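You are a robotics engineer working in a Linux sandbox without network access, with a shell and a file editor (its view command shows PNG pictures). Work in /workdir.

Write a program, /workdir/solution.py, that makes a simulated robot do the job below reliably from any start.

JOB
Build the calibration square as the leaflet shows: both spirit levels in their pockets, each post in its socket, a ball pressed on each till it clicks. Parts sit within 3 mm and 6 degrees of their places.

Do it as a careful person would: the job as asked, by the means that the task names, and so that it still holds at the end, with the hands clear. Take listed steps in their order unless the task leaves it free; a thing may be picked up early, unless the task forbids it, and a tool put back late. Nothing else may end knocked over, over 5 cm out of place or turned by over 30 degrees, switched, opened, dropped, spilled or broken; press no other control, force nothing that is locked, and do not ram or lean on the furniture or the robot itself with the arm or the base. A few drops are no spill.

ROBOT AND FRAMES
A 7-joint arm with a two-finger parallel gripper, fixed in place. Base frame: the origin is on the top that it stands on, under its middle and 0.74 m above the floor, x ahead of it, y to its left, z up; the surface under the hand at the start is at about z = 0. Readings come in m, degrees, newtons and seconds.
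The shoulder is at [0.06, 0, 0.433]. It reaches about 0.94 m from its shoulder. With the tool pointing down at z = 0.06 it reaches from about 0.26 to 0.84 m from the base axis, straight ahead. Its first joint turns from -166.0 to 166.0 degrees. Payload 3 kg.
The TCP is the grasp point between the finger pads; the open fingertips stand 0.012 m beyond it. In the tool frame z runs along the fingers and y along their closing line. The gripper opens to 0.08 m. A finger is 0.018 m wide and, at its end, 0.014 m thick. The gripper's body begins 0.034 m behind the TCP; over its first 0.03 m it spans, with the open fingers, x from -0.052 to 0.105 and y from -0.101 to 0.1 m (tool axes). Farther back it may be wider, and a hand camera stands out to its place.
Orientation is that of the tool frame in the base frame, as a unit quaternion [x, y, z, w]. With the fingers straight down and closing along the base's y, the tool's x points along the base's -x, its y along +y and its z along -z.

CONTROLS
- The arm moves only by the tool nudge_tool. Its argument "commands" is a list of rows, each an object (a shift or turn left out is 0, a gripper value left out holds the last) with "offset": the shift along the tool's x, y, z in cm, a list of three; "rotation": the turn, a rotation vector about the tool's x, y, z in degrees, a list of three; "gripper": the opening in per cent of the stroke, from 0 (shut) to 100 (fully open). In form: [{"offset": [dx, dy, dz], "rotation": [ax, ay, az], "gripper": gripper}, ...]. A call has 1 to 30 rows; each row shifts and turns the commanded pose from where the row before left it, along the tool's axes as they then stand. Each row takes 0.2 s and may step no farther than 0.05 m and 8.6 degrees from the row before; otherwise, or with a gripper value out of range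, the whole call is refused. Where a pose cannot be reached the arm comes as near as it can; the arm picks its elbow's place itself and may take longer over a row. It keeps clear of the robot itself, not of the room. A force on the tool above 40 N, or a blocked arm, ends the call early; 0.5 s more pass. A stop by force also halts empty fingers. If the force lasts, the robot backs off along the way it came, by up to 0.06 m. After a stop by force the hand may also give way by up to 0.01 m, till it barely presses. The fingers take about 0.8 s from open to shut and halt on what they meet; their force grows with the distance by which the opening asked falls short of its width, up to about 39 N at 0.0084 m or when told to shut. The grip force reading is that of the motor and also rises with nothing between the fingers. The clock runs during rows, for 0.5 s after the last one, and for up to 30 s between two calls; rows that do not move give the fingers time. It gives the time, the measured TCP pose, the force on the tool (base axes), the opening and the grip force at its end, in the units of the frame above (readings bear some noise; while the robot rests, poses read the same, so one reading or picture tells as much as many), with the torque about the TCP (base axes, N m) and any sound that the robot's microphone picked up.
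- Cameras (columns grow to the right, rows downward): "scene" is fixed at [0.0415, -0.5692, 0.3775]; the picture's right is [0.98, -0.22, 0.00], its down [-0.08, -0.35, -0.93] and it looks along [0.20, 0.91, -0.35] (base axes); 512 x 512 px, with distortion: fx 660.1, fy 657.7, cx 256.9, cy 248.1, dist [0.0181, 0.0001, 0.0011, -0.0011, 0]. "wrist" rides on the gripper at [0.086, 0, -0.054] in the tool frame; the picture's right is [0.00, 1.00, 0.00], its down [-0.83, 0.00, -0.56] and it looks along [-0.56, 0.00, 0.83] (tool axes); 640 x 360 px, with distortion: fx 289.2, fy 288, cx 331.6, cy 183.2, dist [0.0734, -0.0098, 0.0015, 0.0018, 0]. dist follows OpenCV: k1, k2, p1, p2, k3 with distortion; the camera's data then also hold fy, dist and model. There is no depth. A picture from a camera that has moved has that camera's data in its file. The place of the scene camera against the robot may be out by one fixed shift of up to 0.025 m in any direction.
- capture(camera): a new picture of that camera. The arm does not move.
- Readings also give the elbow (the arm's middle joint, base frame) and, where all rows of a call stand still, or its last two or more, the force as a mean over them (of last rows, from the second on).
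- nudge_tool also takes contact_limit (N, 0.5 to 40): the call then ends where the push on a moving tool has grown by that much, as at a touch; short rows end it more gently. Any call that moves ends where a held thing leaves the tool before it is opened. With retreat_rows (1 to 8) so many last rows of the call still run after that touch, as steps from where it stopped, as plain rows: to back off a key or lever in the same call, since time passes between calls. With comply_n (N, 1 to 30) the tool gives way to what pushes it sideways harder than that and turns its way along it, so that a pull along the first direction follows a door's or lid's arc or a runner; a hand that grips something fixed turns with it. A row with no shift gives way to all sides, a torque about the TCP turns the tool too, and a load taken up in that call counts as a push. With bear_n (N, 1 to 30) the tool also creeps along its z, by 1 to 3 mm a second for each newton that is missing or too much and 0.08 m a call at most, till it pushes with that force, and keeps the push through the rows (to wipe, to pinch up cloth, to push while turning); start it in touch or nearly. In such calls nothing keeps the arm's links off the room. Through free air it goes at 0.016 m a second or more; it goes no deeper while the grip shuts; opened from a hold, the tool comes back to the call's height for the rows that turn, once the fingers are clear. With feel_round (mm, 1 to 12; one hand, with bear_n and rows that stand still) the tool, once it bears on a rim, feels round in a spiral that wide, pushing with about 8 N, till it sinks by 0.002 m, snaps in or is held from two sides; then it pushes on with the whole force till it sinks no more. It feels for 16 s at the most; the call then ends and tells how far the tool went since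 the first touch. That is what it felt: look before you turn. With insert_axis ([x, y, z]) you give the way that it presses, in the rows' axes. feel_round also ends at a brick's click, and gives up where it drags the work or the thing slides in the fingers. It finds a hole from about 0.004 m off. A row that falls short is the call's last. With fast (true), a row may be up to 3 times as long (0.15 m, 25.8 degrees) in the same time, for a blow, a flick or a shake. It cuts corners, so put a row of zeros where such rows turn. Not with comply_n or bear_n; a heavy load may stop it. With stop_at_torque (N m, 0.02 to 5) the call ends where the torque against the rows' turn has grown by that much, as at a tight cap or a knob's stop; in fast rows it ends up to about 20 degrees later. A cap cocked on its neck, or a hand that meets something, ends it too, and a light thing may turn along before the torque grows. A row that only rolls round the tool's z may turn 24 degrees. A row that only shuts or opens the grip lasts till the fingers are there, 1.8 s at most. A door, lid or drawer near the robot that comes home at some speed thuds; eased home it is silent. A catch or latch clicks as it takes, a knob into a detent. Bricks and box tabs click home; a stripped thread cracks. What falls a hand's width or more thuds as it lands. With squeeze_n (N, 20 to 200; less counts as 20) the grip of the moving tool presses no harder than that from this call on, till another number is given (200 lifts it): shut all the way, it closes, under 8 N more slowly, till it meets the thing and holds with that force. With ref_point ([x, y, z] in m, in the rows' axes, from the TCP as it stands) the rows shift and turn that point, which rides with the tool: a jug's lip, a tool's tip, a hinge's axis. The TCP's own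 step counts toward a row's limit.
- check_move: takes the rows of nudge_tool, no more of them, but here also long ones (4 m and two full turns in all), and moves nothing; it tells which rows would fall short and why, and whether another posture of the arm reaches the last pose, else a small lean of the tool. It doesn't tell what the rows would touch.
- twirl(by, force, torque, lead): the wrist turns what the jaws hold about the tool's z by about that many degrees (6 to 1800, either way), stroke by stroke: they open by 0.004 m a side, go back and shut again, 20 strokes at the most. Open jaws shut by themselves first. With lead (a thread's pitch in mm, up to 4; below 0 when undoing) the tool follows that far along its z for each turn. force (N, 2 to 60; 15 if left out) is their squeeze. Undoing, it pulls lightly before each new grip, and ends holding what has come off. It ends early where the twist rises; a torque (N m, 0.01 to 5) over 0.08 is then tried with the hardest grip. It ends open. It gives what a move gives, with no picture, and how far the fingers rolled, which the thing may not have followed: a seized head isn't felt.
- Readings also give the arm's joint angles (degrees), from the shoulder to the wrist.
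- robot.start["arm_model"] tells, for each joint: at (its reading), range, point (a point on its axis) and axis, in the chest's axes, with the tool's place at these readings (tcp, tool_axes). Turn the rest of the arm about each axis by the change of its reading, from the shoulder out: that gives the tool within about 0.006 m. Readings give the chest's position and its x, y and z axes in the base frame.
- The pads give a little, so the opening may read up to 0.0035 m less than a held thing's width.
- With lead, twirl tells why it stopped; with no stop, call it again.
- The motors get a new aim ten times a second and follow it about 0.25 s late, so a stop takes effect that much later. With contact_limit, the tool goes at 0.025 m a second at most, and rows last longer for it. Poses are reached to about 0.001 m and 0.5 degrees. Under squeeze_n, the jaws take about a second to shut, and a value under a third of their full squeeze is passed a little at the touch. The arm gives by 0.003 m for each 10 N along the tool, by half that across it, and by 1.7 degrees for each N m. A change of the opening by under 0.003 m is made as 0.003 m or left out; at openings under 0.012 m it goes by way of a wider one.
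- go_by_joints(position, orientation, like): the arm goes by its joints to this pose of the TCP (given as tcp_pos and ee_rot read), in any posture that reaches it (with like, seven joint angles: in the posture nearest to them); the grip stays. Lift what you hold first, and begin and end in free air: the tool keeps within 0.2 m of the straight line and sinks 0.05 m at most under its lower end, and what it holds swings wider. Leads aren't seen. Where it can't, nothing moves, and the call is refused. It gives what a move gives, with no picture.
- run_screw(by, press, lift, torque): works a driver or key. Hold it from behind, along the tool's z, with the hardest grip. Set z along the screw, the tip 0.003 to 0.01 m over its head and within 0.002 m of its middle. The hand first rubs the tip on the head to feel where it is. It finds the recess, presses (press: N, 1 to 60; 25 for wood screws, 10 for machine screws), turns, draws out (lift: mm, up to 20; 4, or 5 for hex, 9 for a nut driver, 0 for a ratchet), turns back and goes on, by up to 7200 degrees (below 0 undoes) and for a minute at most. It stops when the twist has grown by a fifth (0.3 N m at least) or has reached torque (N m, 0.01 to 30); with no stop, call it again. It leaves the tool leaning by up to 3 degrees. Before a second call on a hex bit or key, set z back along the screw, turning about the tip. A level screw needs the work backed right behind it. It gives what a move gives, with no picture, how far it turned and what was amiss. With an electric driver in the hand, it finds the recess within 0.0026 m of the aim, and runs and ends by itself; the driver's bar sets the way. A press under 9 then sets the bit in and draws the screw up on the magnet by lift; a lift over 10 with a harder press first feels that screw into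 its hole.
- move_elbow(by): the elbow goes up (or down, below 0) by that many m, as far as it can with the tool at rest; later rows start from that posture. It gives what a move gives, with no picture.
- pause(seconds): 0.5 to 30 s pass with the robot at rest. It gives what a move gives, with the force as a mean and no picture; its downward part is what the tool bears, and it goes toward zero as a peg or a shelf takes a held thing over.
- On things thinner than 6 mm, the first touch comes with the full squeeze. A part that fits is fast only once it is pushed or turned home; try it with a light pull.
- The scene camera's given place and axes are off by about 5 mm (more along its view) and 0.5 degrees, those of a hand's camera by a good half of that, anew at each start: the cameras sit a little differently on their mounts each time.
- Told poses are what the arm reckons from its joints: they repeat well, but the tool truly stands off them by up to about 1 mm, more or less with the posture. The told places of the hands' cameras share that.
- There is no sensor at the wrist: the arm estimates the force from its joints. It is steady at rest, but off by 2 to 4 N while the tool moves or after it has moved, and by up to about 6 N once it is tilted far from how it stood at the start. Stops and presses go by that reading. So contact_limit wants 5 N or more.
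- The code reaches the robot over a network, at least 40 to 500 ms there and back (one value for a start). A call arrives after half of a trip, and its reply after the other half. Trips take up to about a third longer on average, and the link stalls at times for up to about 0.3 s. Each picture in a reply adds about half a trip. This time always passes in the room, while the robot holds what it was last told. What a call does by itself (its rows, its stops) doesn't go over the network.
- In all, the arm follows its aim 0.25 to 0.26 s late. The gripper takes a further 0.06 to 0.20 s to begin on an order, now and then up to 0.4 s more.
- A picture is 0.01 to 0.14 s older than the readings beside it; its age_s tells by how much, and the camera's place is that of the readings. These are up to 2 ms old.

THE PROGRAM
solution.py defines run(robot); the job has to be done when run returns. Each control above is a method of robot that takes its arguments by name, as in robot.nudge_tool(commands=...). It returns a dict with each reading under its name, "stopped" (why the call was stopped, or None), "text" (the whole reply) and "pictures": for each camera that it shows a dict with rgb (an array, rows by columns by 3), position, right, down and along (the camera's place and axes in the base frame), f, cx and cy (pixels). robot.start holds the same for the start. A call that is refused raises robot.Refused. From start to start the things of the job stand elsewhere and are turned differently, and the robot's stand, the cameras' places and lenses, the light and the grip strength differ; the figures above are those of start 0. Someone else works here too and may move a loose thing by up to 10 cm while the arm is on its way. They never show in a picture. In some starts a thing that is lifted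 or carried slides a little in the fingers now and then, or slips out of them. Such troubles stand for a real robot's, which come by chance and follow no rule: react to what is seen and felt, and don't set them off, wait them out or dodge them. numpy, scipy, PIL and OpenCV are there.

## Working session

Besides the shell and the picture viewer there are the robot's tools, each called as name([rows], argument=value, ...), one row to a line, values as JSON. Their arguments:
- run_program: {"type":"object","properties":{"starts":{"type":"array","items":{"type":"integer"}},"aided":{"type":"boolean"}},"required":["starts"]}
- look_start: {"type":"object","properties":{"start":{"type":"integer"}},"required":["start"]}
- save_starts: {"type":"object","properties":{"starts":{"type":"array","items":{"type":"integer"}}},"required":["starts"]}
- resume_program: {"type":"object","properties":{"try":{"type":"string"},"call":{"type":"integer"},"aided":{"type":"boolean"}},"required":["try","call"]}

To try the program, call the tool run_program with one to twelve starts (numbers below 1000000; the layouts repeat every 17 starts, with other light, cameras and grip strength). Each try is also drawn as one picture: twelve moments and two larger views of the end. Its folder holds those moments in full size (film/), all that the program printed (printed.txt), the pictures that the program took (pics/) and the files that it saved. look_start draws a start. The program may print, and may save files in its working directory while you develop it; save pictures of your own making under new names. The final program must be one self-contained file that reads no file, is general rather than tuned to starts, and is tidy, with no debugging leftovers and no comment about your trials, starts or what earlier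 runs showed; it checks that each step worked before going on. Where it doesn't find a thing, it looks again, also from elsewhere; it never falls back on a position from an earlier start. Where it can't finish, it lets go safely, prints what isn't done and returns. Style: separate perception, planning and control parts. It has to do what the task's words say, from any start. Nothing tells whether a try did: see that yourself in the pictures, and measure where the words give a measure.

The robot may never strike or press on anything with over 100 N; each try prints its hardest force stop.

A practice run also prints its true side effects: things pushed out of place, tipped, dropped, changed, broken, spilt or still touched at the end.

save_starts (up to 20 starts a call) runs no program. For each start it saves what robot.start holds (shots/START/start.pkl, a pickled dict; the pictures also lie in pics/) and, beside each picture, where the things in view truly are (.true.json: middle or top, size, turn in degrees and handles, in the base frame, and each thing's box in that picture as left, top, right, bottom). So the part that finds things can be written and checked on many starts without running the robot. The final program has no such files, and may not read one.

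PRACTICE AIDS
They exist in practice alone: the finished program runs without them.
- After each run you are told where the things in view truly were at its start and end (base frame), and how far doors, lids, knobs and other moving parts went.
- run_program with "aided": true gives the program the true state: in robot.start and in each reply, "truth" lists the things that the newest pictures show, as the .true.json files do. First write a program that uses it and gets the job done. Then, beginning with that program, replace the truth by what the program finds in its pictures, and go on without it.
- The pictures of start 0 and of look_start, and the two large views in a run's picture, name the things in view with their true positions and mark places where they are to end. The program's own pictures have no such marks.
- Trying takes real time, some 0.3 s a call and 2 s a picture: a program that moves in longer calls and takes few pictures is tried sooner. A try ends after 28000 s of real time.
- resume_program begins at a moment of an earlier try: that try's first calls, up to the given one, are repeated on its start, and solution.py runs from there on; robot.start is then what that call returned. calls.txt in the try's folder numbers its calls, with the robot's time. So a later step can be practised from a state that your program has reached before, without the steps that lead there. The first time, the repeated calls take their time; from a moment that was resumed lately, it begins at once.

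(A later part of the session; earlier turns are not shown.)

```bash
cd /workdir/dev; cat src/10_geometry.py
```

```text
"""Builds the calibration square: two spirit levels, four posts, four marker balls.

The file has five parts: geometry (the robot and the parts as they are made), perception,
planning, control, and the job that ties them together. Lengths are in metres, poses are
4 x 4 matrices in the base frame, and angles are in radians unless a name says otherwise.
"""
from collections import namedtuple
from contextlib import contextmanager
from copy import copy
from dataclasses import dataclass, replace
from itertools import chain, combinations, product, zip_longest

import cv2
import numpy as np
from scipy.ndimage import gaussian_filter, maximum_filter1d, zoom
from scipy.spatial.transform import Rotation

# =============================================================================================
# Geometry
# =============================================================================================

EX, EY, UP = np.eye(3)
ROOMY = 0.03


def unit(v):
    return v / np.maximum(np.linalg.norm(v, axis=-1, keepdims=True), 1e-12)


def pose(position=(0, 0, 0), turn=(0, 0, 0)):
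    """The pose with this origin and rotation vector."""
    T = np.eye(4)
    T[:3, :3] = Rotation.from_rotvec(np.asarray(turn, float)).as_matrix()
    T[:3, 3] = position
    return T


def flat_pose(x, y, z, yaw):
    return pose((x, y, z), yaw * UP)


def shifted(T, shift):
    """The pose(s) T moved along the base's axes."""
    T = T.copy()
    T[..., :3, 3] += shift
    return T


def displaced(T, change):
    """T shifted by change[:3] and turned about its own origin by change[3:], in outer axes."""
    moved = pose(T[:3, 3] + change[:3], change[3:6])
    moved[:3, :3] = moved[:3, :3] @ T[:3, :3]
    return moved


def apply(T, points):
    return np.asarray(points) @ T[:3, :3].T + T[:3, 3]


def inverse(T):
    return np.linalg.inv(T)


def yaw_of(T):
    return np.arctan2(T[1, 0], T[0, 0])


def lean_of(T):
    """The angle between the z axis of T and the vertical."""
    return np.arccos(np.clip(T[..., 2, 2], -1, 1))


def turn_between(A, B):
    """The rotation vector from pose A to pose B, in the axes of A."""
    return Rotation.from_matrix(A[:3, :3].T @ B[:3, :3]).as_rotvec()


def gap_between(A, B):
    return float(np.linalg.norm(A[:3, 3] - B[:3, 3]))


def pose_along(position, axis):
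    """A pose whose z axis is `axis` and whose y axis is level."""
    axis = unit(np.asarray(axis, float))
    return pose(position, np.arctan2(axis[1], axis[0]) * UP) @ pose(turn=np.arccos(np.clip(axis[2], -1, 1)) * EY)


def tool_pose(position, yaw, tilt=0.0):
    """Fingers down, the camera on the side `yaw`; a positive tilt raises the camera over the TCP."""
    return pose(position, yaw * UP) @ pose(turn=np.pi * EX) @ pose(turn=tilt * EY)


class Boxes:
    """A set of oriented boxes: poses (..., n, 4, 4) and half sizes (n, 3)."""

    def __init__(self, poses=(), halves=()):
        self.poses = np.asarray(poses, float) if len(poses) else np.zeros((0, 4, 4))
        self.halves = np.asarray(halves, float).reshape(-1, 3)

    @classmethod
    def spanning(cls, *spans):
        """Boxes from their ((x0, x1), (y0, y1), (z0, z1)) extents."""
        spans = np.sort(np.asarray(spans, float), axis=2)
        return cls([pose(span.mean(1)) for span in spans], np.diff(spans, axis=2) / 2)

    def __add__(self, other):
        return Boxes(np.concatenate([self.poses, other.poses], axis=-3), np.vstack([self.halves, other.halves]))

    def at(self, T):
        """These boxes, carried by the pose or the stack of poses T."""
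        return Boxes(T[..., None, :, :] @ self.poses, self.halves)

    def grown(self, margin):
        return Boxes(self.poses, self.halves + margin)

    def corners(self):
        signs = np.array(list(product((-1, 1), repeat=3)))
        return np.array([apply(T, signs * half) for T, half in zip(self.poses, self.halves)])

    def distance(self, points):
        """From each point to the nearest box."""
        nearest = np.full(len(points), np.inf)
        for T, half in zip(self.poses, self.halves):
            outside = np.abs((points - T[:3, 3]) @ T[:3, :3]) - half
            nearest = np.minimum(nearest, np.linalg.norm(np.maximum(outside, 0), axis=1))
        return nearest

    def hide(self, eye, points):
        """Whether a box stands between the eye and each point."""
        hidden = np.zeros(len(points), bool)
        for T, half in zip(self.poses, self.halves):
            start = (eye - T[:3, 3]) @ T[:3, :3]
            way = (points - eye) @ T[:3, :3] + 1e-12
            low, high = (-half - start) / way, (half - start) / way
            enter, leave = np.minimum(low, high).max(1), np.maximum(low, high).min(1)
            hidden |= (enter < leave) & (enter < 1) & (leave > 0)
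        return hidden


def clearance(moving, fixed):
    """For each of a stack of box sets, a lower bound of its gap to the fixed boxes; ROOMY at most."""
    gaps = np.full(len(moving.poses), ROOMY)
    centres, radii = moving.poses[..., :3, 3], np.linalg.norm(moving.halves, axis=1)
    for T, half in zip(fixed.poses, fixed.halves):
        outside = np.maximum(np.abs((centres - T[:3, 3]) @ T[:3, :3]) - half, 0)
        stack, box = np.nonzero((np.linalg.norm(outside, axis=-1) - radii < gaps[:, None]) & (gaps[:, None] > 0))
        if not len(stack):
            continue
        own = np.swapaxes(moving.poses[stack, box, :3, :3], 1, 2)
        other = np.broadcast_to(T[:3, :3].T, own.shape)
        apart = centres[stack, box] - T[:3, 3]
        axes = np.concatenate([own, other, unit(np.cross(own[:, :, None], other[:, None]).reshape(-1, 9, 3))], axis=1)
        gap = (np.abs(axes @ apart[..., None]) - np.abs(axes @ np.swapaxes(own, 1, 2)) @ moving.halves[box, :, None]
               - np.abs(axes @ T[:3, :3]) @ half[:, None])
        np.minimum.at(gaps, stack, gap.max((1, 2)))
    return gaps


def lowest(boxes):
    """The height of the lowest corner of a box set, or of each in a stack."""
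    return (boxes.poses[..., 2, 3] - (np.abs(boxes.poses[..., 2, :3]) * boxes.halves).sum(-1)).min(-1)


# ----- The robot -----

SHOULDER = np.array([0.06, 0.0, 0.433])
JOINT_RANGE = np.radians([[-164, 164], [-99, 99], [-164, 164], [6, 174], [-164, 164], [-33, 179], [-209, 119]])
JOINT_SIGN = np.array([1, 1, 1, -1, 1, -1, 1])
JOINT_ZERO = np.radians([0, 0, 0, 0, 0, 180, 45])
LINKS = [(0, 0, 0), (0, 0, -90), (0, 0.316, 90), (0.0825, 0, 90), (-0.0825, 0.384, -90), (0, 0, 90), (0.088, 0, 90)]
WRIST_TO_TCP = 0.207
STROKE = 0.08
FINGERTIP = 0.012
CAMERA_IN_TOOL = pose((0.086, 0, -0.054), np.radians(-34.2) * EY) @ pose(turn=np.pi / 2 * UP)

STAND = Boxes.spanning(((-0.2, 0.151), (-0.122, 0.217), (0.068, 0.101)),
                       ((-0.1, 0.1), (-0.1, 0.1), (0, 0.07)),
                       ((-0.1, 0.08), (-0.097, 0.097), (0.1, 0.22)),
                       ((-0.2, -0.11), (0.12, 0.21), (0.1, 1.2))) \
    + Boxes([flat_pose(SHOULDER[0], 0, 0.3, yaw) for yaw in np.radians([0, 45, 90, 135])], 4 * [(0.073, 0.031, 0.2)])
ARM_LINKS = {2: Boxes.spanning(((-0.055, 0.138), (-0.055, 0.111), (-0.121, 0.055))),
             3: Boxes.spanning(((-0.138, 0.055), (-0.055, 0.124), (-0.055, 0.111))),
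             4: Boxes.spanning(((-0.055, 0.055), (-0.055, 0.13), (-0.265, 0.052))),
             5: Boxes.spanning(((-0.048, 0.132), (-0.051, 0.082), (-0.044, 0.056)))}
PALM = Boxes.spanning(((-0.0205, 0.0205), (-0.102, 0.102), (-0.046, -0.034)),
                      ((-0.025, 0.025), (-0.103, 0.103), (-0.066, -0.046)),
                      ((-0.031, 0.031), (-0.103, 0.103), (-0.11, -0.066)),
                      ((-0.052, -0.02), (-0.016, 0.016), (-0.082, -0.038)),
                      ((-0.044, 0.044), (-0.095, 0.095), (-0.15, -0.1)),
                      ((-0.046, 0.046), (-0.046, 0.046), (-0.26, -0.15))) \
    + Boxes([pose((0.088, 0, -0.064), np.radians(-34.2) * EY), pose((0.055, 0, -0.08), np.radians(-22) * EY)],
            [(0.015, 0.016, 0.012), (0.028, 0.006, 0.005)])


def finger_boxes(opening):
    spans = []
    for side in (-1, 1):
        pad = side * opening / 2
        spans += [((-0.009, 0.009), (pad, pad + side * 0.0145), (-0.011, FINGERTIP)),
                  ((-0.01, 0.01), (pad + side * 0.005, pad + side * 0.02), (-0.021, -0.011)),
                  ((-0.0105, 0.0105), (pad + side * 0.01, pad + side * 0.0265), (-0.036, -0.021))]
    return Boxes.spanning(*spans)


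def link_frames(joints):
    """The poses of the seven links and of the tool, (..., 8, 4, 4), at these joint readings."""
    theta = np.asarray(joints) * JOINT_SIGN + JOINT_ZERO
    T, frames = pose(SHOULDER), []
    for k, (a, d, alpha) in enumerate(LINKS):
        spin = np.tile(np.eye(4), theta.shape[:-1] + (1, 1))
        spin[..., 0, 0] = spin[..., 1, 1] = np.cos(theta[..., k])
        spin[..., 1, 0] = np.sin(theta[..., k])
        spin[..., 0, 1] = -spin[..., 1, 0]
        spin[..., 2, 3] = d
        T = T @ (pose((a, 0, 0), np.radians(alpha) * EX) @ spin)
        frames.append(T)
    return np.stack(frames + [T @ pose((0, 0, WRIST_TO_TCP), np.radians(135) * UP)], axis=-3)


# ----- The things on the table -----

def circle(radius, z, centre=(0, 0), count=32):
    angles = np.arange(count) * 2 * np.pi / count
    return np.column_stack([centre[0] + radius * np.cos(angles), centre[1] + radius * np.sin(angles), np.full(count, z)])


def rod(radius, low, high):
    return np.vstack([circle(radius, low), circle(radius, high)])


def directions(count):
    """Unit vectors spread evenly over all directions."""
    k = np.arange(count) + 0.5
    z, angle = 1 - 2 * k / count, k * np.pi * (3 - 5 ** 0.5)
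    return np.column_stack([np.sqrt(1 - z * z) * np.cos(angle), np.sqrt(1 - z * z) * np.sin(angle), z])


def rounded_box(half, radius):
    return (np.array(list(product((-1, 1), repeat=3)))[:, None] * (np.array(half) - radius) + radius * directions(60)).reshape(-1, 3)


def cylinder_boxes(radius, low, high):
    return Boxes.spanning(((-radius, radius), (-radius, radius), (low, high)))


Outline = namedtuple("Outline", "points shade")


@dataclass(eq=False)
class Thing:
    """Something on the table: convex outlines, front ones first, to find it by, and boxes to keep clear of."""
    name: str
    kind: str
    colour: str
    outlines: list
    body: Boxes
    pose: np.ndarray = None
    place: object = None
    last_seen: np.ndarray = None
    suspect: bool = False  # seen to sit badly: it does not count as seated till it has been taken anew

    @property
    def middle(self):
        return apply(self.pose, self.body.poses[0, :3, 3])

    def bottom_at(self, T):
        return min(apply(T, outline.points)[:, 2].min() for outline in self.outlines)

    def forget(self):
        self.last_seen, self.pose, self.place = self.middle, None, None


# The frame's origin is on the table under the corner socket; x runs along the long arm.
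BAR_TOP, RIM_TOP, SOCKET_TOP = 0.018, 0.025, 0.032
SOCKETS = {"red": (0, 0), "yellow": (0.095, 0), "blue": (0, 0.135), "green": (0.22, 0)}
POCKETS = (flat_pose(0.1577, 0, BAR_TOP, 0), flat_pose(0, 0.0677, BAR_TOP, np.pi / 2))
FRAME_BARS = Boxes.spanning(((-0.018, 0.238), (-0.018, 0.018), (0, BAR_TOP)), ((-0.018, 0.018), (-0.018, 0.153), (0, BAR_TOP)))
BAR_OUTLINES = [Outline(corners, "dark") for corners in FRAME_BARS.corners()]
POCKET_RIM = Boxes.spanning(((-0.0235, 0.0235), (-0.011, 0.011), (0, RIM_TOP - BAR_TOP)))


def make_frame():
    outlines = [Outline(circle(radius, SOCKET_TOP, centre), shade)
                for centre in SOCKETS.values() for radius, shade in ((0.0042, "dark"), (0.011, "light"))]
    outlines += [Outline(POCKET_RIM.at(pocket).corners()[0, 1::2], "light") for pocket in POCKETS]
    sockets = [cylinder_boxes(0.011, BAR_TOP, SOCKET_TOP).at(pose((x, y, 0))) for x, y in SOCKETS.values()]
    return Thing("frame", "frame", "dark", outlines, sum(sockets + [POCKET_RIM.at(pocket) for pocket in POCKETS], FRAME_BARS))


# A board's origin is on the table under its middle; it has four holes or pins in a row.
POST_BOARD_TOP, BALL_BOARD_TOP = 0.02, 0.012
BOARD_STATIONS = (-0.075, -0.025, 0.025, 0.075)


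def make_board(name, half_width, top, pin_height):
    plank = Boxes.spanning(((-0.105, 0.105), (-half_width, half_width), (0, top)))
    pins = [cylinder_boxes(0.0022, top, top + pin_height).at(pose((x, 0, 0))) for x in BOARD_STATIONS if pin_height]
    return Thing(name, "board", "wood", [Outline(plank.corners()[0], "wood")], sum(pins, plank))


# The leaflet's origin is where the middle of its page would meet the table; it leans back toward y and the wall.
LEAFLET_SLOPE, LEAFLET_WIDTH, LEAFLET_START, LEAFLET_END = np.radians(60), 0.42, 0.0075, 0.3045


def make_leaflet():
    slope, half = pose(turn=LEAFLET_SLOPE * EX), LEAFLET_WIDTH / 2
    page = apply(slope, [(x, y, 0) for x in (-half, half) for y in (LEAFLET_START, LEAFLET_END)])
    panel = Boxes.spanning(((-half, half), (0.004, LEAFLET_END), (-0.006, 0))).at(slope)
    return Thing("leaflet", "leaflet", "light", [Outline(page, "any")], panel + Boxes.spanning(((-half, half), (0.11, 0.2), (0, 0.18))))


def wall_behind(leaflet):
    """The room in which the wall may stand: behind the leaflet, somewhat askew to it, and clear of the robot's stand."""
    slab, stand = Boxes.spanning(((-1.2, 1.2), (0, 0.6), (-0.1, 1.2))), STAND.corners().reshape(-1, 3)
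    for distance in (0.24, 0.28, 0.32):
        walls = [slab.at(leaflet @ flat_pose(0, distance, 0, yaw)) for yaw in np.radians(np.arange(-14, 15))]
        walls = [wall for wall in walls if wall.distance(stand).min() > 0.03]
        if walls:
            return walls[0] + walls[-1]
    return Boxes()


# A post's origin is on its lower shoulder, a level's and a ball's in the middle; z is up when they are seated.
POST_LENGTH = {"red": 0.03, "yellow": 0.07, "blue": 0.09, "green": 0.05}
POST_RADIUS, SPIGOT, PIN = 0.006, 0.013, 0.007
LEVEL_HALF = np.array([0.02, 0.0075, 0.0075])
BALL_RADIUS, BALL_HEIGHT, COLLAR_RADIUS, COLLAR_ROOT = 0.0095, 0.0105, 0.0055, 0.0077


def make_post(colour):
    rods = ((POST_RADIUS, 0, POST_LENGTH[colour]), (0.0038, -SPIGOT, 0), (0.0022, POST_LENGTH[colour], POST_LENGTH[colour] + PIN))
    outlines = [Outline(rod(*size), shade) for size, shade in zip(rods, (colour, "any", "any"))]
    return Thing(f"{colour} post", "post", colour, outlines, sum((cylinder_boxes(*size) for size in rods), Boxes()))


def make_level():
    return Thing("spirit level", "level", "lime", [Outline(rounded_box(LEVEL_HALF, 0.001), "lime")], Boxes([pose()], [LEVEL_HALF]))


def make_ball():
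    outlines = [Outline(BALL_RADIUS * directions(900), "any"), Outline(rod(COLLAR_RADIUS, -BALL_HEIGHT, -COLLAR_ROOT), "dark")]
    return Thing("ball", "ball", "grey", outlines, cylinder_boxes(0.009, -0.0095, 0.0095))


@dataclass
class Hold:
    """A part between the fingers, its pose in the tool's frame, and how often it may be tried in its place before it is gripped anew."""
    part: Thing
    offset: np.ndarray
    chances: int = 2

    @property
    def width(self):
        if self.part.kind == "level":
            return 2 * LEVEL_HALF[np.abs(self.offset[1, :3]).argmax()]
        if self.part.kind == "post":
            return SPIGOT + POST_LENGTH[self.part.colour] + PIN if abs(self.offset[1, 2]) > 0.7 else 2 * POST_RADIUS
        return 2 * BALL_RADIUS

    @property
    def body(self):
        return self.part.body.at(self.offset)


@dataclass(eq=False)
class Place:
    """Where one of some parts is to sit: at `offset` on its holder, or on the table if it has none, and how deep it goes in."""
    name: str
    parts: list
    holder: Thing
    offset: np.ndarray
    depth: float

    @property
    def pose(self):
        if self.holder is None:
            return self.offset
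        seat = self.holder.pose @ self.offset
        return flat_pose(*seat[:3, 3], yaw_of(seat))

    @property
    def occupant(self):
        return next((part for part in self.parts if part.place is self), None)

    @property
    def ready(self):
        """Whether its holder has been found, and is seated if it is a part."""
        return self.holder.pose is not None and (self.holder.kind == "frame" or self.holder.place is not None)


class World:
    """What is known of the things on the table. A thing's pose is None while its place is not known."""

    def __init__(self):
        self.frame, self.leaflet = make_frame(), make_leaflet()
        self.post_board = make_board("post board", 0.025, POST_BOARD_TOP, 0)
        self.ball_board = make_board("ball board", 0.02, BALL_BOARD_TOP, 0.006)
        self.levels = [make_level() for _ in POCKETS]
        self.posts = {colour: make_post(colour) for colour in SOCKETS}
        self.balls = [make_ball() for _ in SOCKETS]
        self.parts = self.levels + list(self.posts.values()) + self.balls
        self.things = [self.frame, self.leaflet, self.post_board, self.ball_board] + self.parts
        self.places = self._leaflet_steps()
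        self.wall = Boxes()
        self.hold = None

    def _leaflet_steps(self):
        """The places to fill, in the leaflet's order. The balls go on the short posts first, for room."""
        places = [Place(f"the level in the {arm} arm", self.levels, self.frame, pocket @ pose((LEVEL_HALF[2] + 0.0005) * UP), 0.004)
                  for arm, pocket in zip(("long", "short"), POCKETS)]
        places += [Place(f"the {colour} post", [self.posts[colour]], self.frame, pose((*socket, SOCKET_TOP)), SPIGOT)
                   for colour, socket in SOCKETS.items()]
        return places + [Place(f"the ball on the {colour} post", self.balls, self.posts[colour], pose((length + BALL_HEIGHT) * UP), PIN)
                         for colour, length in sorted(POST_LENGTH.items(), key=lambda item: item[1])]

    @property
    def missing(self):
        held = self.hold and self.hold.part
        return [thing for thing in self.things if thing.pose is None and thing.place is None and thing is not held]

    def settle(self):
        """Puts the seated parts where their holders now carry them."""
        for place in self.places:
            if place.occupant is not None:
                place.occupant.pose = None if place.holder.pose is None else place.holder.pose @ place.offset

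    def solids(self, *left_out):
        """The boxes of the wall and of all things whose places are known."""
        return sum((thing.body.at(thing.pose) for thing in self.things if thing.pose is not None and thing not in left_out), self.wall)

    def tall_solids(self):
        return STAND + self.solids(self.frame, self.post_board, self.ball_board, *self.parts)

    def floor_under(self, points):
        """The height of the table, the board or the frame's bar under each point."""
        floor, ground = np.zeros(len(points)), points * (1, 1, 0)
        for thing, top in ((self.ball_board, BALL_BOARD_TOP), (self.post_board, POST_BOARD_TOP), (self.frame, BAR_TOP)):
            if thing.pose is not None:
                floor[thing.body.at(thing.pose).distance(ground + 0.005 * UP) == 0] = top
        return floor
```

```bash
cd /workdir/dev; grep -n "on_plane" *.py src/*.py | head; sed -n 530,545p ../solution.py; sed -n 1815,1860p ../solution.py
```

```text
src/20_views.py:95:    def on_plane(self, pixels, z):
    def rays(self, pixels):
        matrix = np.array([[self.focal[0], 0, self.centre[0]], [0, self.focal[1], self.centre[1]], [0, 0, 1]])
        flat = cv2.undistortPoints(np.asarray(pixels, float).reshape(-1, 1, 2), matrix, self.dist).reshape(-1, 2)
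        return unit(np.column_stack([flat, np.ones(len(flat))]) @ self.camera[:3, :3].T)

    def on_plane(self, pixels, z):
        rays, eye = self.rays(pixels), self.eye
        return eye + rays * ((z - eye[2]) / np.minimum(rays[:, 2], -1e-3))[:, None]

    def in_picture(self, pixels, border=3):
        return ((pixels > border) & (pixels < self.size - 1 - border)).all(-1)

    def sees(self, points, blockers=Boxes(), border=3):
        seen = self.in_picture(self.project(points), border)
        seen[seen] = ~(blockers + self.fingers.grown(0.0008)).hide(self.eye, points[seen])
        return seen
def way_to_stopover(world, hold, spots, avoided, limit=np.inf):
    """The cheapest way to set a held part down, if there is one that costs less than `limit`."""
    best = None
    for left_to_do, place in stopovers(world, hold, spots):
        way = way_to_put(world, hold, place, avoided, limit - left_to_do)
        if way is not None:
            best = replace(way, cost=way.cost + left_to_do)
            limit = best.cost
    return best


def plan_pick(world, place, avoided):
    """The way to take a part that brings it to the place at the least cost; to a stopover if none leads there with ease."""
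    loose = [part for part in place.parts if part.pose is not None and part.place is None]
    best, least, distinct = None, np.inf, {}

    def weigh(ways, onward):
        nonlocal best, least
        for way in ways:
            put = onward(way.hold, least - way.cost) if way.cost < least else None
            if put is not None:
                best, least = way, way.cost + put.cost

    for bound, batches in zip(BATCHES[1:], zip_longest(*(ways_to_take(world, part, avoided) for part in loose), fillvalue=[])):
        fresh = {}
        for way in sorted(sum(batches, []), key=lambda way: way.cost):
            key = tuple(np.round(np.append(way.hold.offset[:3, 3] / 0.001, way.hold.offset[:3, 2] / 0.04)))
            if key not in distinct or way.cost < distinct[key].cost:
                distinct[key] = fresh[key] = way
        weigh(fresh.values(), lambda hold, limit: way_to_put(world, hold, place, avoided, limit))
        if least < bound + 1:
            break
    if best is None or best.cost > AWKWARD:
        spots, least = free_spots(world), np.inf
        easier = [way for way in distinct.values() if best is None or way.cost < best.cost - RISKY]
        hopeful = sorted(easier, key=lambda way: way.cost + min((left for left, _ in stopovers(world, way.hold, spots)), default=np.inf))
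        weigh(hopeful, lambda hold, limit: way_to_stopover(world, hold, spots, avoided, limit - 1))
    return best


def shoves_from(world, post, back, front, avoided):
    """The ways to set the shut fingers behind one end of a lying post and push till its other end has room round it."""
    ahead = unit((front - back) * (1, 1, 0))
    path = front + np.arange(0, 0.14, 0.005)[:, None] * ahead
    room, reach = (STAND + world.solids(post)).distance(path), np.linalg.norm((path - SHOULDER)[:, :2], axis=1)
    good = (room > ROOM_TO_GRIP) & (np.minimum.accumulate(room) > 0.002) & (reach < 0.8)
```

```bash
cd /workdir/dev; cat src/50_control.py src/52_hand.py
```

```text
# =============================================================================================
# Control
# =============================================================================================

class Setback(Exception):
    """A step did not work out; the job looks at how things stand and tries again. `blame` adds to the cost of the way taken."""
    blame = 3.0


class Mismatch(Setback):
    """Things have been seen to lie otherwise than planned; the job only has to plan anew."""
    blame = 0.3


class Unreachable(Mismatch):
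    """The arm cannot go the way that was planned."""
    blame = np.inf


class Arm:
    """The robot's controls in terms of tool poses in the base frame."""

    MAX_ROWS = 30
    GIVE = np.array([0.5, 0.5, 1.0])  # how it yields to a force along each of the tool's axes

    def __init__(self, robot):
        self.robot = robot
        self.reply = robot.start
        self.aim = self.tool
        self.camera = Camera()
        self.clicks = 0

    @property
    def tool(self):
        return pose(self.reply["tcp_pos"], Rotation.from_quat(self.reply["ee_rot"]).as_rotvec())

    @property
    def joints(self):
        return np.radians(self.reply["joint angles"])

    @property
    def opening(self):
        return self.reply["grip_width"]

    @property
    def force(self):
        return np.array(self.reply.get("mean force", self.reply["ft_force"]))

    @property
    def hampered(self):
        """Whether the last move ended early because of the arm itself, not of a touch of the hand."""
        return "out of reach" in self.reply["text"] or "arm was blocked" in self.reply["text"]

    def _send(self, control, **arguments):
        """Makes one call; tells whether it ran to its end."""
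        try:
            self.reply = getattr(self.robot, control)(**arguments)
        except self.robot.Refused as refusal:
            raise Unreachable(f"the robot refused: {refusal}") from None
        self.clicks += sum(line.startswith("heard") and ("snap" in line or "click" in line) for line in self.reply["text"].splitlines())
        return not self.reply["stopped"] and not self.hampered

    def look(self):
        """A new view. It also tells where the tool is, more finely than the readings; later moves count from there."""
        view = self.camera.view(self.robot.capture(camera="wrist")["pictures"]["wrist"], self.opening)
        self.aim = view.tool
        return view

    def follow(self, route, goal):
        """Goes by the joints through the postures of a route, in short legs, and ends at the pose `goal`."""
        stops = [self.joints]
        for posture in route:
            legs = int(np.ceil(np.max(np.abs(posture - stops[-1]) / np.radians([45, 35, 60, 45, 90, 60, 200]))))
            if np.abs(posture - stops[-1]).max() > np.radians(1):
                stops += list(np.linspace(stops[-1], posture, legs + 1)[1:])
        tools = [link_frames(posture)[-1] for posture in stops[1:-1]] + [goal]
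        for posture, tool in zip(stops[1:] or stops, tools):
            arrived = self._send("go_by_joints", position=tool[:3, 3].tolist(), like=np.degrees(posture).tolist(),
                                 orientation=Rotation.from_matrix(tool[:3, :3]).as_quat().tolist())
            self.aim = tool if arrived else self.tool
            if not arrived:
                raise Setback(f"the arm stopped on its way: {self.reply['stopped']}")

    def _rows(self, goals, step):
        rows = []
        for start, goal in zip([self.aim, *goals], goals):
            turn, shift = turn_between(start, goal), goal[:3, 3] - start[:3, 3]
            count = int(max(1, np.ceil(np.linalg.norm(shift) / step), np.ceil(np.linalg.norm(turn) / np.radians(5))))
            rows += [{"offset": (100 * shift / count @ (start @ pose(turn=turn * k / count))[:3, :3]).tolist(),
                      "rotation": np.degrees(turn / count).tolist()} for k in range(count)]
        return rows

    def can_slide(self, *goals):
        return "would fall short: row" not in self.robot.check_move(commands=self._rows(goals, 0.015)[:self.MAX_ROWS])["text"]

    def slide(self, *goals, step=0.015, touch=None):
        """Moves the tool along straight lines, `step` per row; tells whether it got through untouched."""
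        rows, limit = self._rows(goals, step), {} if touch is None else {"contact_limit": touch}
        for first in range(0, len(rows), self.MAX_ROWS):
            if not self._send("nudge_tool", commands=rows[first:first + self.MAX_ROWS], **limit):
                self.aim = self.tool
                return False
        self.aim = goals[-1]
        return True

    def feel_round(self):
        """Bears down lightly and feels round in a spiral till the held part sinks into its hole."""
        self.slide(shifted(self.aim, -0.001 * UP))
        self._send("nudge_tool", commands=[{}] * 5, bear_n=4, feel_round=4, insert_axis=(-UP @ self.aim[:3, :3]).tolist())
        self.aim = self.tool

    def grip(self, opening):
        self._send("nudge_tool", commands=[{"gripper": 100 * min(opening / STROKE, 1)}])


class Hand:
    """Takes parts and puts them in, steering by the wrist camera. Each step raises a Setback if it did not work."""

    TOUCH, BUMP, HARDEST_PRESS = 6.0, 10.0, 31.0
    HOPS = 0.0015 * np.array([(1, 0), (-1, 0), (0, 1), (0, -1), (1, 1), (1, -1), (-1, 1), (-1, -1), (2, 0), (-2, 0)])
    OVERREACH = {"level": 0.0, "post": 0.006, "ball": 0.002}
    ROUTE_MARGINS = (0.024, 0.015, 0.008)
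    SAFE_HEIGHT = 0.2

    def __init__(self, arm, world):
        self.arm, self.world = arm, world
        self.way = None
        self.disputed = {}

    @property
    def boxes(self):
        return hand_boxes(self.world, self.arm.opening)

    def travel(self, joints, tool, low=False):
        for margin in self.ROUTE_MARGINS:
            route = plan_route(self.arm.joints, joints, self.boxes, obstacles(self.world), margin, low)
            if route is not None:
                return self.arm.follow(route, tool)
        raise Setback("there is no free route")

    def rise(self):
        """Goes up to where the hand is over all parts, wherever they may be."""
        if self.arm.tool[2, 3] < self.SAFE_HEIGHT - 0.01:
            joints = raised_posture(self.arm.joints, self.SAFE_HEIGHT)
            self.travel(joints, link_frames(joints)[-1])

    def look(self):
        """A view past the held part, whose seat in the fingers is measured anew."""
        self.check_hold()
        view, hold = self.arm.look(), self.world.hold
        if hold is not None:
            fit = fit_hold(view, hold)
            hold.offset = fit.pose if fit.support > 0.3 else hold.offset
        return view.past(hold)

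    def check_hold(self):
        hold = self.world.hold
        if hold is not None and self.arm.opening < hold.width / 2:
            hold.part.last_seen, self.world.hold = self.arm.tool[:3, 3], None
            raise Setback(f"the {hold.part.name} slipped out of the fingers")

    def _expect(self, things, view):
        """Sees that these things are still where they were."""
        gone = [thing for thing in things if is_gone(self.world, thing, view)]
        for thing in gone:
            if thing.place is None:
                thing.forget()
        if gone:
            raise Setback(f"the {gone[0].name} is no longer where it was")

    def _arrive(self, way):
        """Goes to the hover of a way, and sees there that the loose things round it have not been moved."""
        self.travel(way.joints, way.stop(1), low=self.world.hold is not None)
        self.way, view = way, self.look()
        loose = [thing for thing in self.world.things if thing.pose is not None and thing.place is None and thing is not self.world.leaflet]
        self._expect([thing for thing in loose if np.linalg.norm(thing.middle - way.tool[:3, 3]) < 0.2], view)
        if not self.arm.can_slide(way.stop(0), way.tool):
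            raise Unreachable("the arm cannot go down here")
        return view

    def _lower(self, *goals):
        if not self.arm.slide(*goals, touch=self.BUMP):
            self.check_hold()
            raise Unreachable("the arm cannot go down here") if self.arm.hampered else Setback("the hand met something on its way down")

    def _follow(self, thing, views):
        """Tracks a thing; gives the motion that carries its old pose into the new one."""
        before, fit = thing.pose, track(self.world, thing, views)
        if fit.support < 0.25:
            if thing.place is None:
                thing.forget()
            raise Setback(f"the {thing.name} is not where it seemed to be")
        thing.pose = fit.pose
        if thing is self.world.frame:
            self.world.settle()
        return fit.pose @ inverse(before)

    def _steer(self, tool):
        """Moves the end of the present way, as long as its plan still holds."""
        if gap_between(tool, self.way.tool) > 0.007 or np.linalg.norm(turn_between(tool, self.way.tool)) > np.radians(8):
            raise Mismatch("things lie otherwise than planned")
        self.way = replace(self.way, tool=tool)

    def take(self, way):
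        arm, part = self.arm, way.hold.part
        earlier_views, self.disputed = self.disputed.get(part, []), {}
        arm.grip(way.opening)
        views = [self._arrive(way)]
        self._steer(self._follow(part, views) @ self.way.tool)
        self._lower(self.way.stop(0.25))
        views.append(self.look())
        self._expect([part], views[-1])
        self._steer(self._follow(part, views) @ self.way.tool)
        if not lies_as_thought(self.world, part, earlier_views + views):
            self.disputed = {part: earlier_views + views}
            raise Mismatch(f"the {part.name} is turned otherwise than it seemed")
        self._lower(self.way.stop(0), self.way.tool)
        views.append(self.look())
        self._steer(self._follow(part, views) @ self.way.tool)
        miss = (inverse(arm.aim) @ self.way.tool)[:3, 3]
        if abs(miss[1]) > 0.0006:
            self._lower(arm.aim @ pose(miss[1] * EY))
        offset = inverse(arm.aim) @ self.way.tool @ way.hold.offset
        arm.grip(0)
        if not -0.004 < arm.opening - way.hold.width < 0.003:
            part.forget()
            raise Setback(f"the fingers did not shut on the {part.name}")
        part.pose, part.suspect, self.world.hold = None, False, replace(way.hold, offset=offset)
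        self.way = lowered(self.world, self.way, self.boxes)
        self.back_off()
        self.look()

    def put(self, way):
        place, hold, part = way.place, self.world.hold, way.hold.part
        seat = inverse(place.pose) @ way.tool @ way.hold.offset
        views = [self._arrive(lowered(self.world, way, self.boxes))]
        for share in (0.45, 0, None):
            if place.holder is not None:
                self._expect([place.holder], views[-1])
                self._follow(place.holder, views)
            self._steer(place.pose @ seat @ inverse(hold.offset))
            if share is not None:
                self._lower(self.way.stop(share))
                views.append(self.look())
        hold.chances -= 1
        self._insert(part, place)
        self.arm.grip(way.opening)
        part.pose, self.world.hold = place.pose @ seat, None
        if part in place.parts:
            part.place = place
            self.world.settle()
        self.way = replace(self.way, rise=way.rise, joints=way.joints)
        self.back_off()
        if part.place is place and sits_at(self.world, part, place, self.look()) is False:
            part.suspect = part.kind == "level"
            raise Setback(f"the {part.name} does not seem to sit right")

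    def shove(self, way):
        """Pushes a lying part along with the shut fingers; it has to be looked for afterwards."""
        arm, part = self.arm, way.hold.part
        arm.grip(0)
        self._arrive(way)
        self._lower(way.stop(0), way.tool)
        arm.slide(shifted(way.tool, way.stroke), step=0.005, touch=self.BUMP)
        part.pose = shifted(part.pose, (arm.aim - way.tool)[:3, 3])
        part.forget()
        self.way = replace(way, tool=arm.aim, rise=HOVER * UP)
        self.back_off()

    def _insert(self, part, place):
        """Lowers the held part till it stands, feeling for the hole if it stands too high; a ball is then pressed onto its pin."""
        arm, seat, clicks = self.arm, self.way.tool, self.arm.clicks
        bottom = shifted(seat, -self.OVERREACH[part.kind] * UP if place.depth else 0)

        def sunk():
            self.check_hold()
            return arm.tool[2, 3] - seat[2, 3] < (min(0.8 * place.depth, 0.006) if place.depth else 0.008)

        arm.slide(bottom, step=0.0015, touch=self.TOUCH)
        if part.kind == "ball" and place.depth:
            first_touch, ahead = arm.aim, flat_pose(0, 0, 0, yaw_of(seat))[:3, :2]
            for hop in self.HOPS:
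                if sunk():
                    break
                over = shifted(first_touch, ahead @ hop + 0.003 * UP)
                arm.slide(shifted(arm.aim, 0.003 * UP), over, step=0.002)
                arm.slide(shifted(over, (bottom - over)[2, 3] * UP), step=0.002, touch=self.TOUCH)
        elif place.depth and not sunk():
            arm.feel_round()
        if not sunk():
            raise Setback(f"the {part.name} did not go in")
        if part.kind == "ball" and place.depth:
            self._press(clicks)

    def _press(self, clicks_before):
        """Presses straight down, a little harder each time, till it clicks; a ball that binds is eased and pressed again."""
        arm, start = self.arm, self.arm.tool
        push = -0.002 * start[:3, :3] @ (arm.GIVE * (UP @ start[:3, :3]))

        def step_while(shift, go_on):
            for _ in range(12):
                if arm.clicks == clicks_before and go_on(arm.force[2]):
                    drift = (arm.tool - start)[:3, 3] * (1, 1, 0)
                    arm.slide(shifted(arm.aim, shift - drift / 2))

        for _ in range(3):
            step_while(push, lambda force: force < self.HARDEST_PRESS)
            if arm.force[2] < self.TOUCH:
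                break
            step_while(-2 * push, lambda force: force > self.TOUCH)
        if arm.clicks == clicks_before:
            raise Setback("the ball did not click")

    def put_straight_down(self):
        """Lowers the held part till it touches whatever is under it, and leaves it there."""
        arm = self.arm
        arm.slide(shifted(arm.aim, (1.5 * FINGERTIP - arm.aim[2, 3]) * UP), touch=self.TOUCH)
        arm.grip(arm.opening + 2 * JAW_ROOM)
        self.world.hold = None
        arm.slide(shifted(arm.aim, HOVER * UP))

    def back_off(self):
        """Goes back along the present way to its hover, with the fingers open unless they hold a part."""
        way, self.way, arm = self.way, None, self.arm
        if way is not None:
            if self.world.hold is None and arm.opening < way.opening - 0.003:
                arm.grip(way.opening)
            clear = shifted(arm.aim, max(0.0, way.stop(0)[2, 3] - arm.aim[2, 3]) * UP)
            elbow_has_room = arm_clearance(solve_joints(way.stop(1)[None], arm.joints)[0], self.world.solids())[0] > 0.004
            arm.slide(clear, way.stop(1) if elbow_has_room else clear, step=0.008)
            if not elbow_has_room:
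                self.travel(way.joints, way.stop(1))
        self.check_hold()
```

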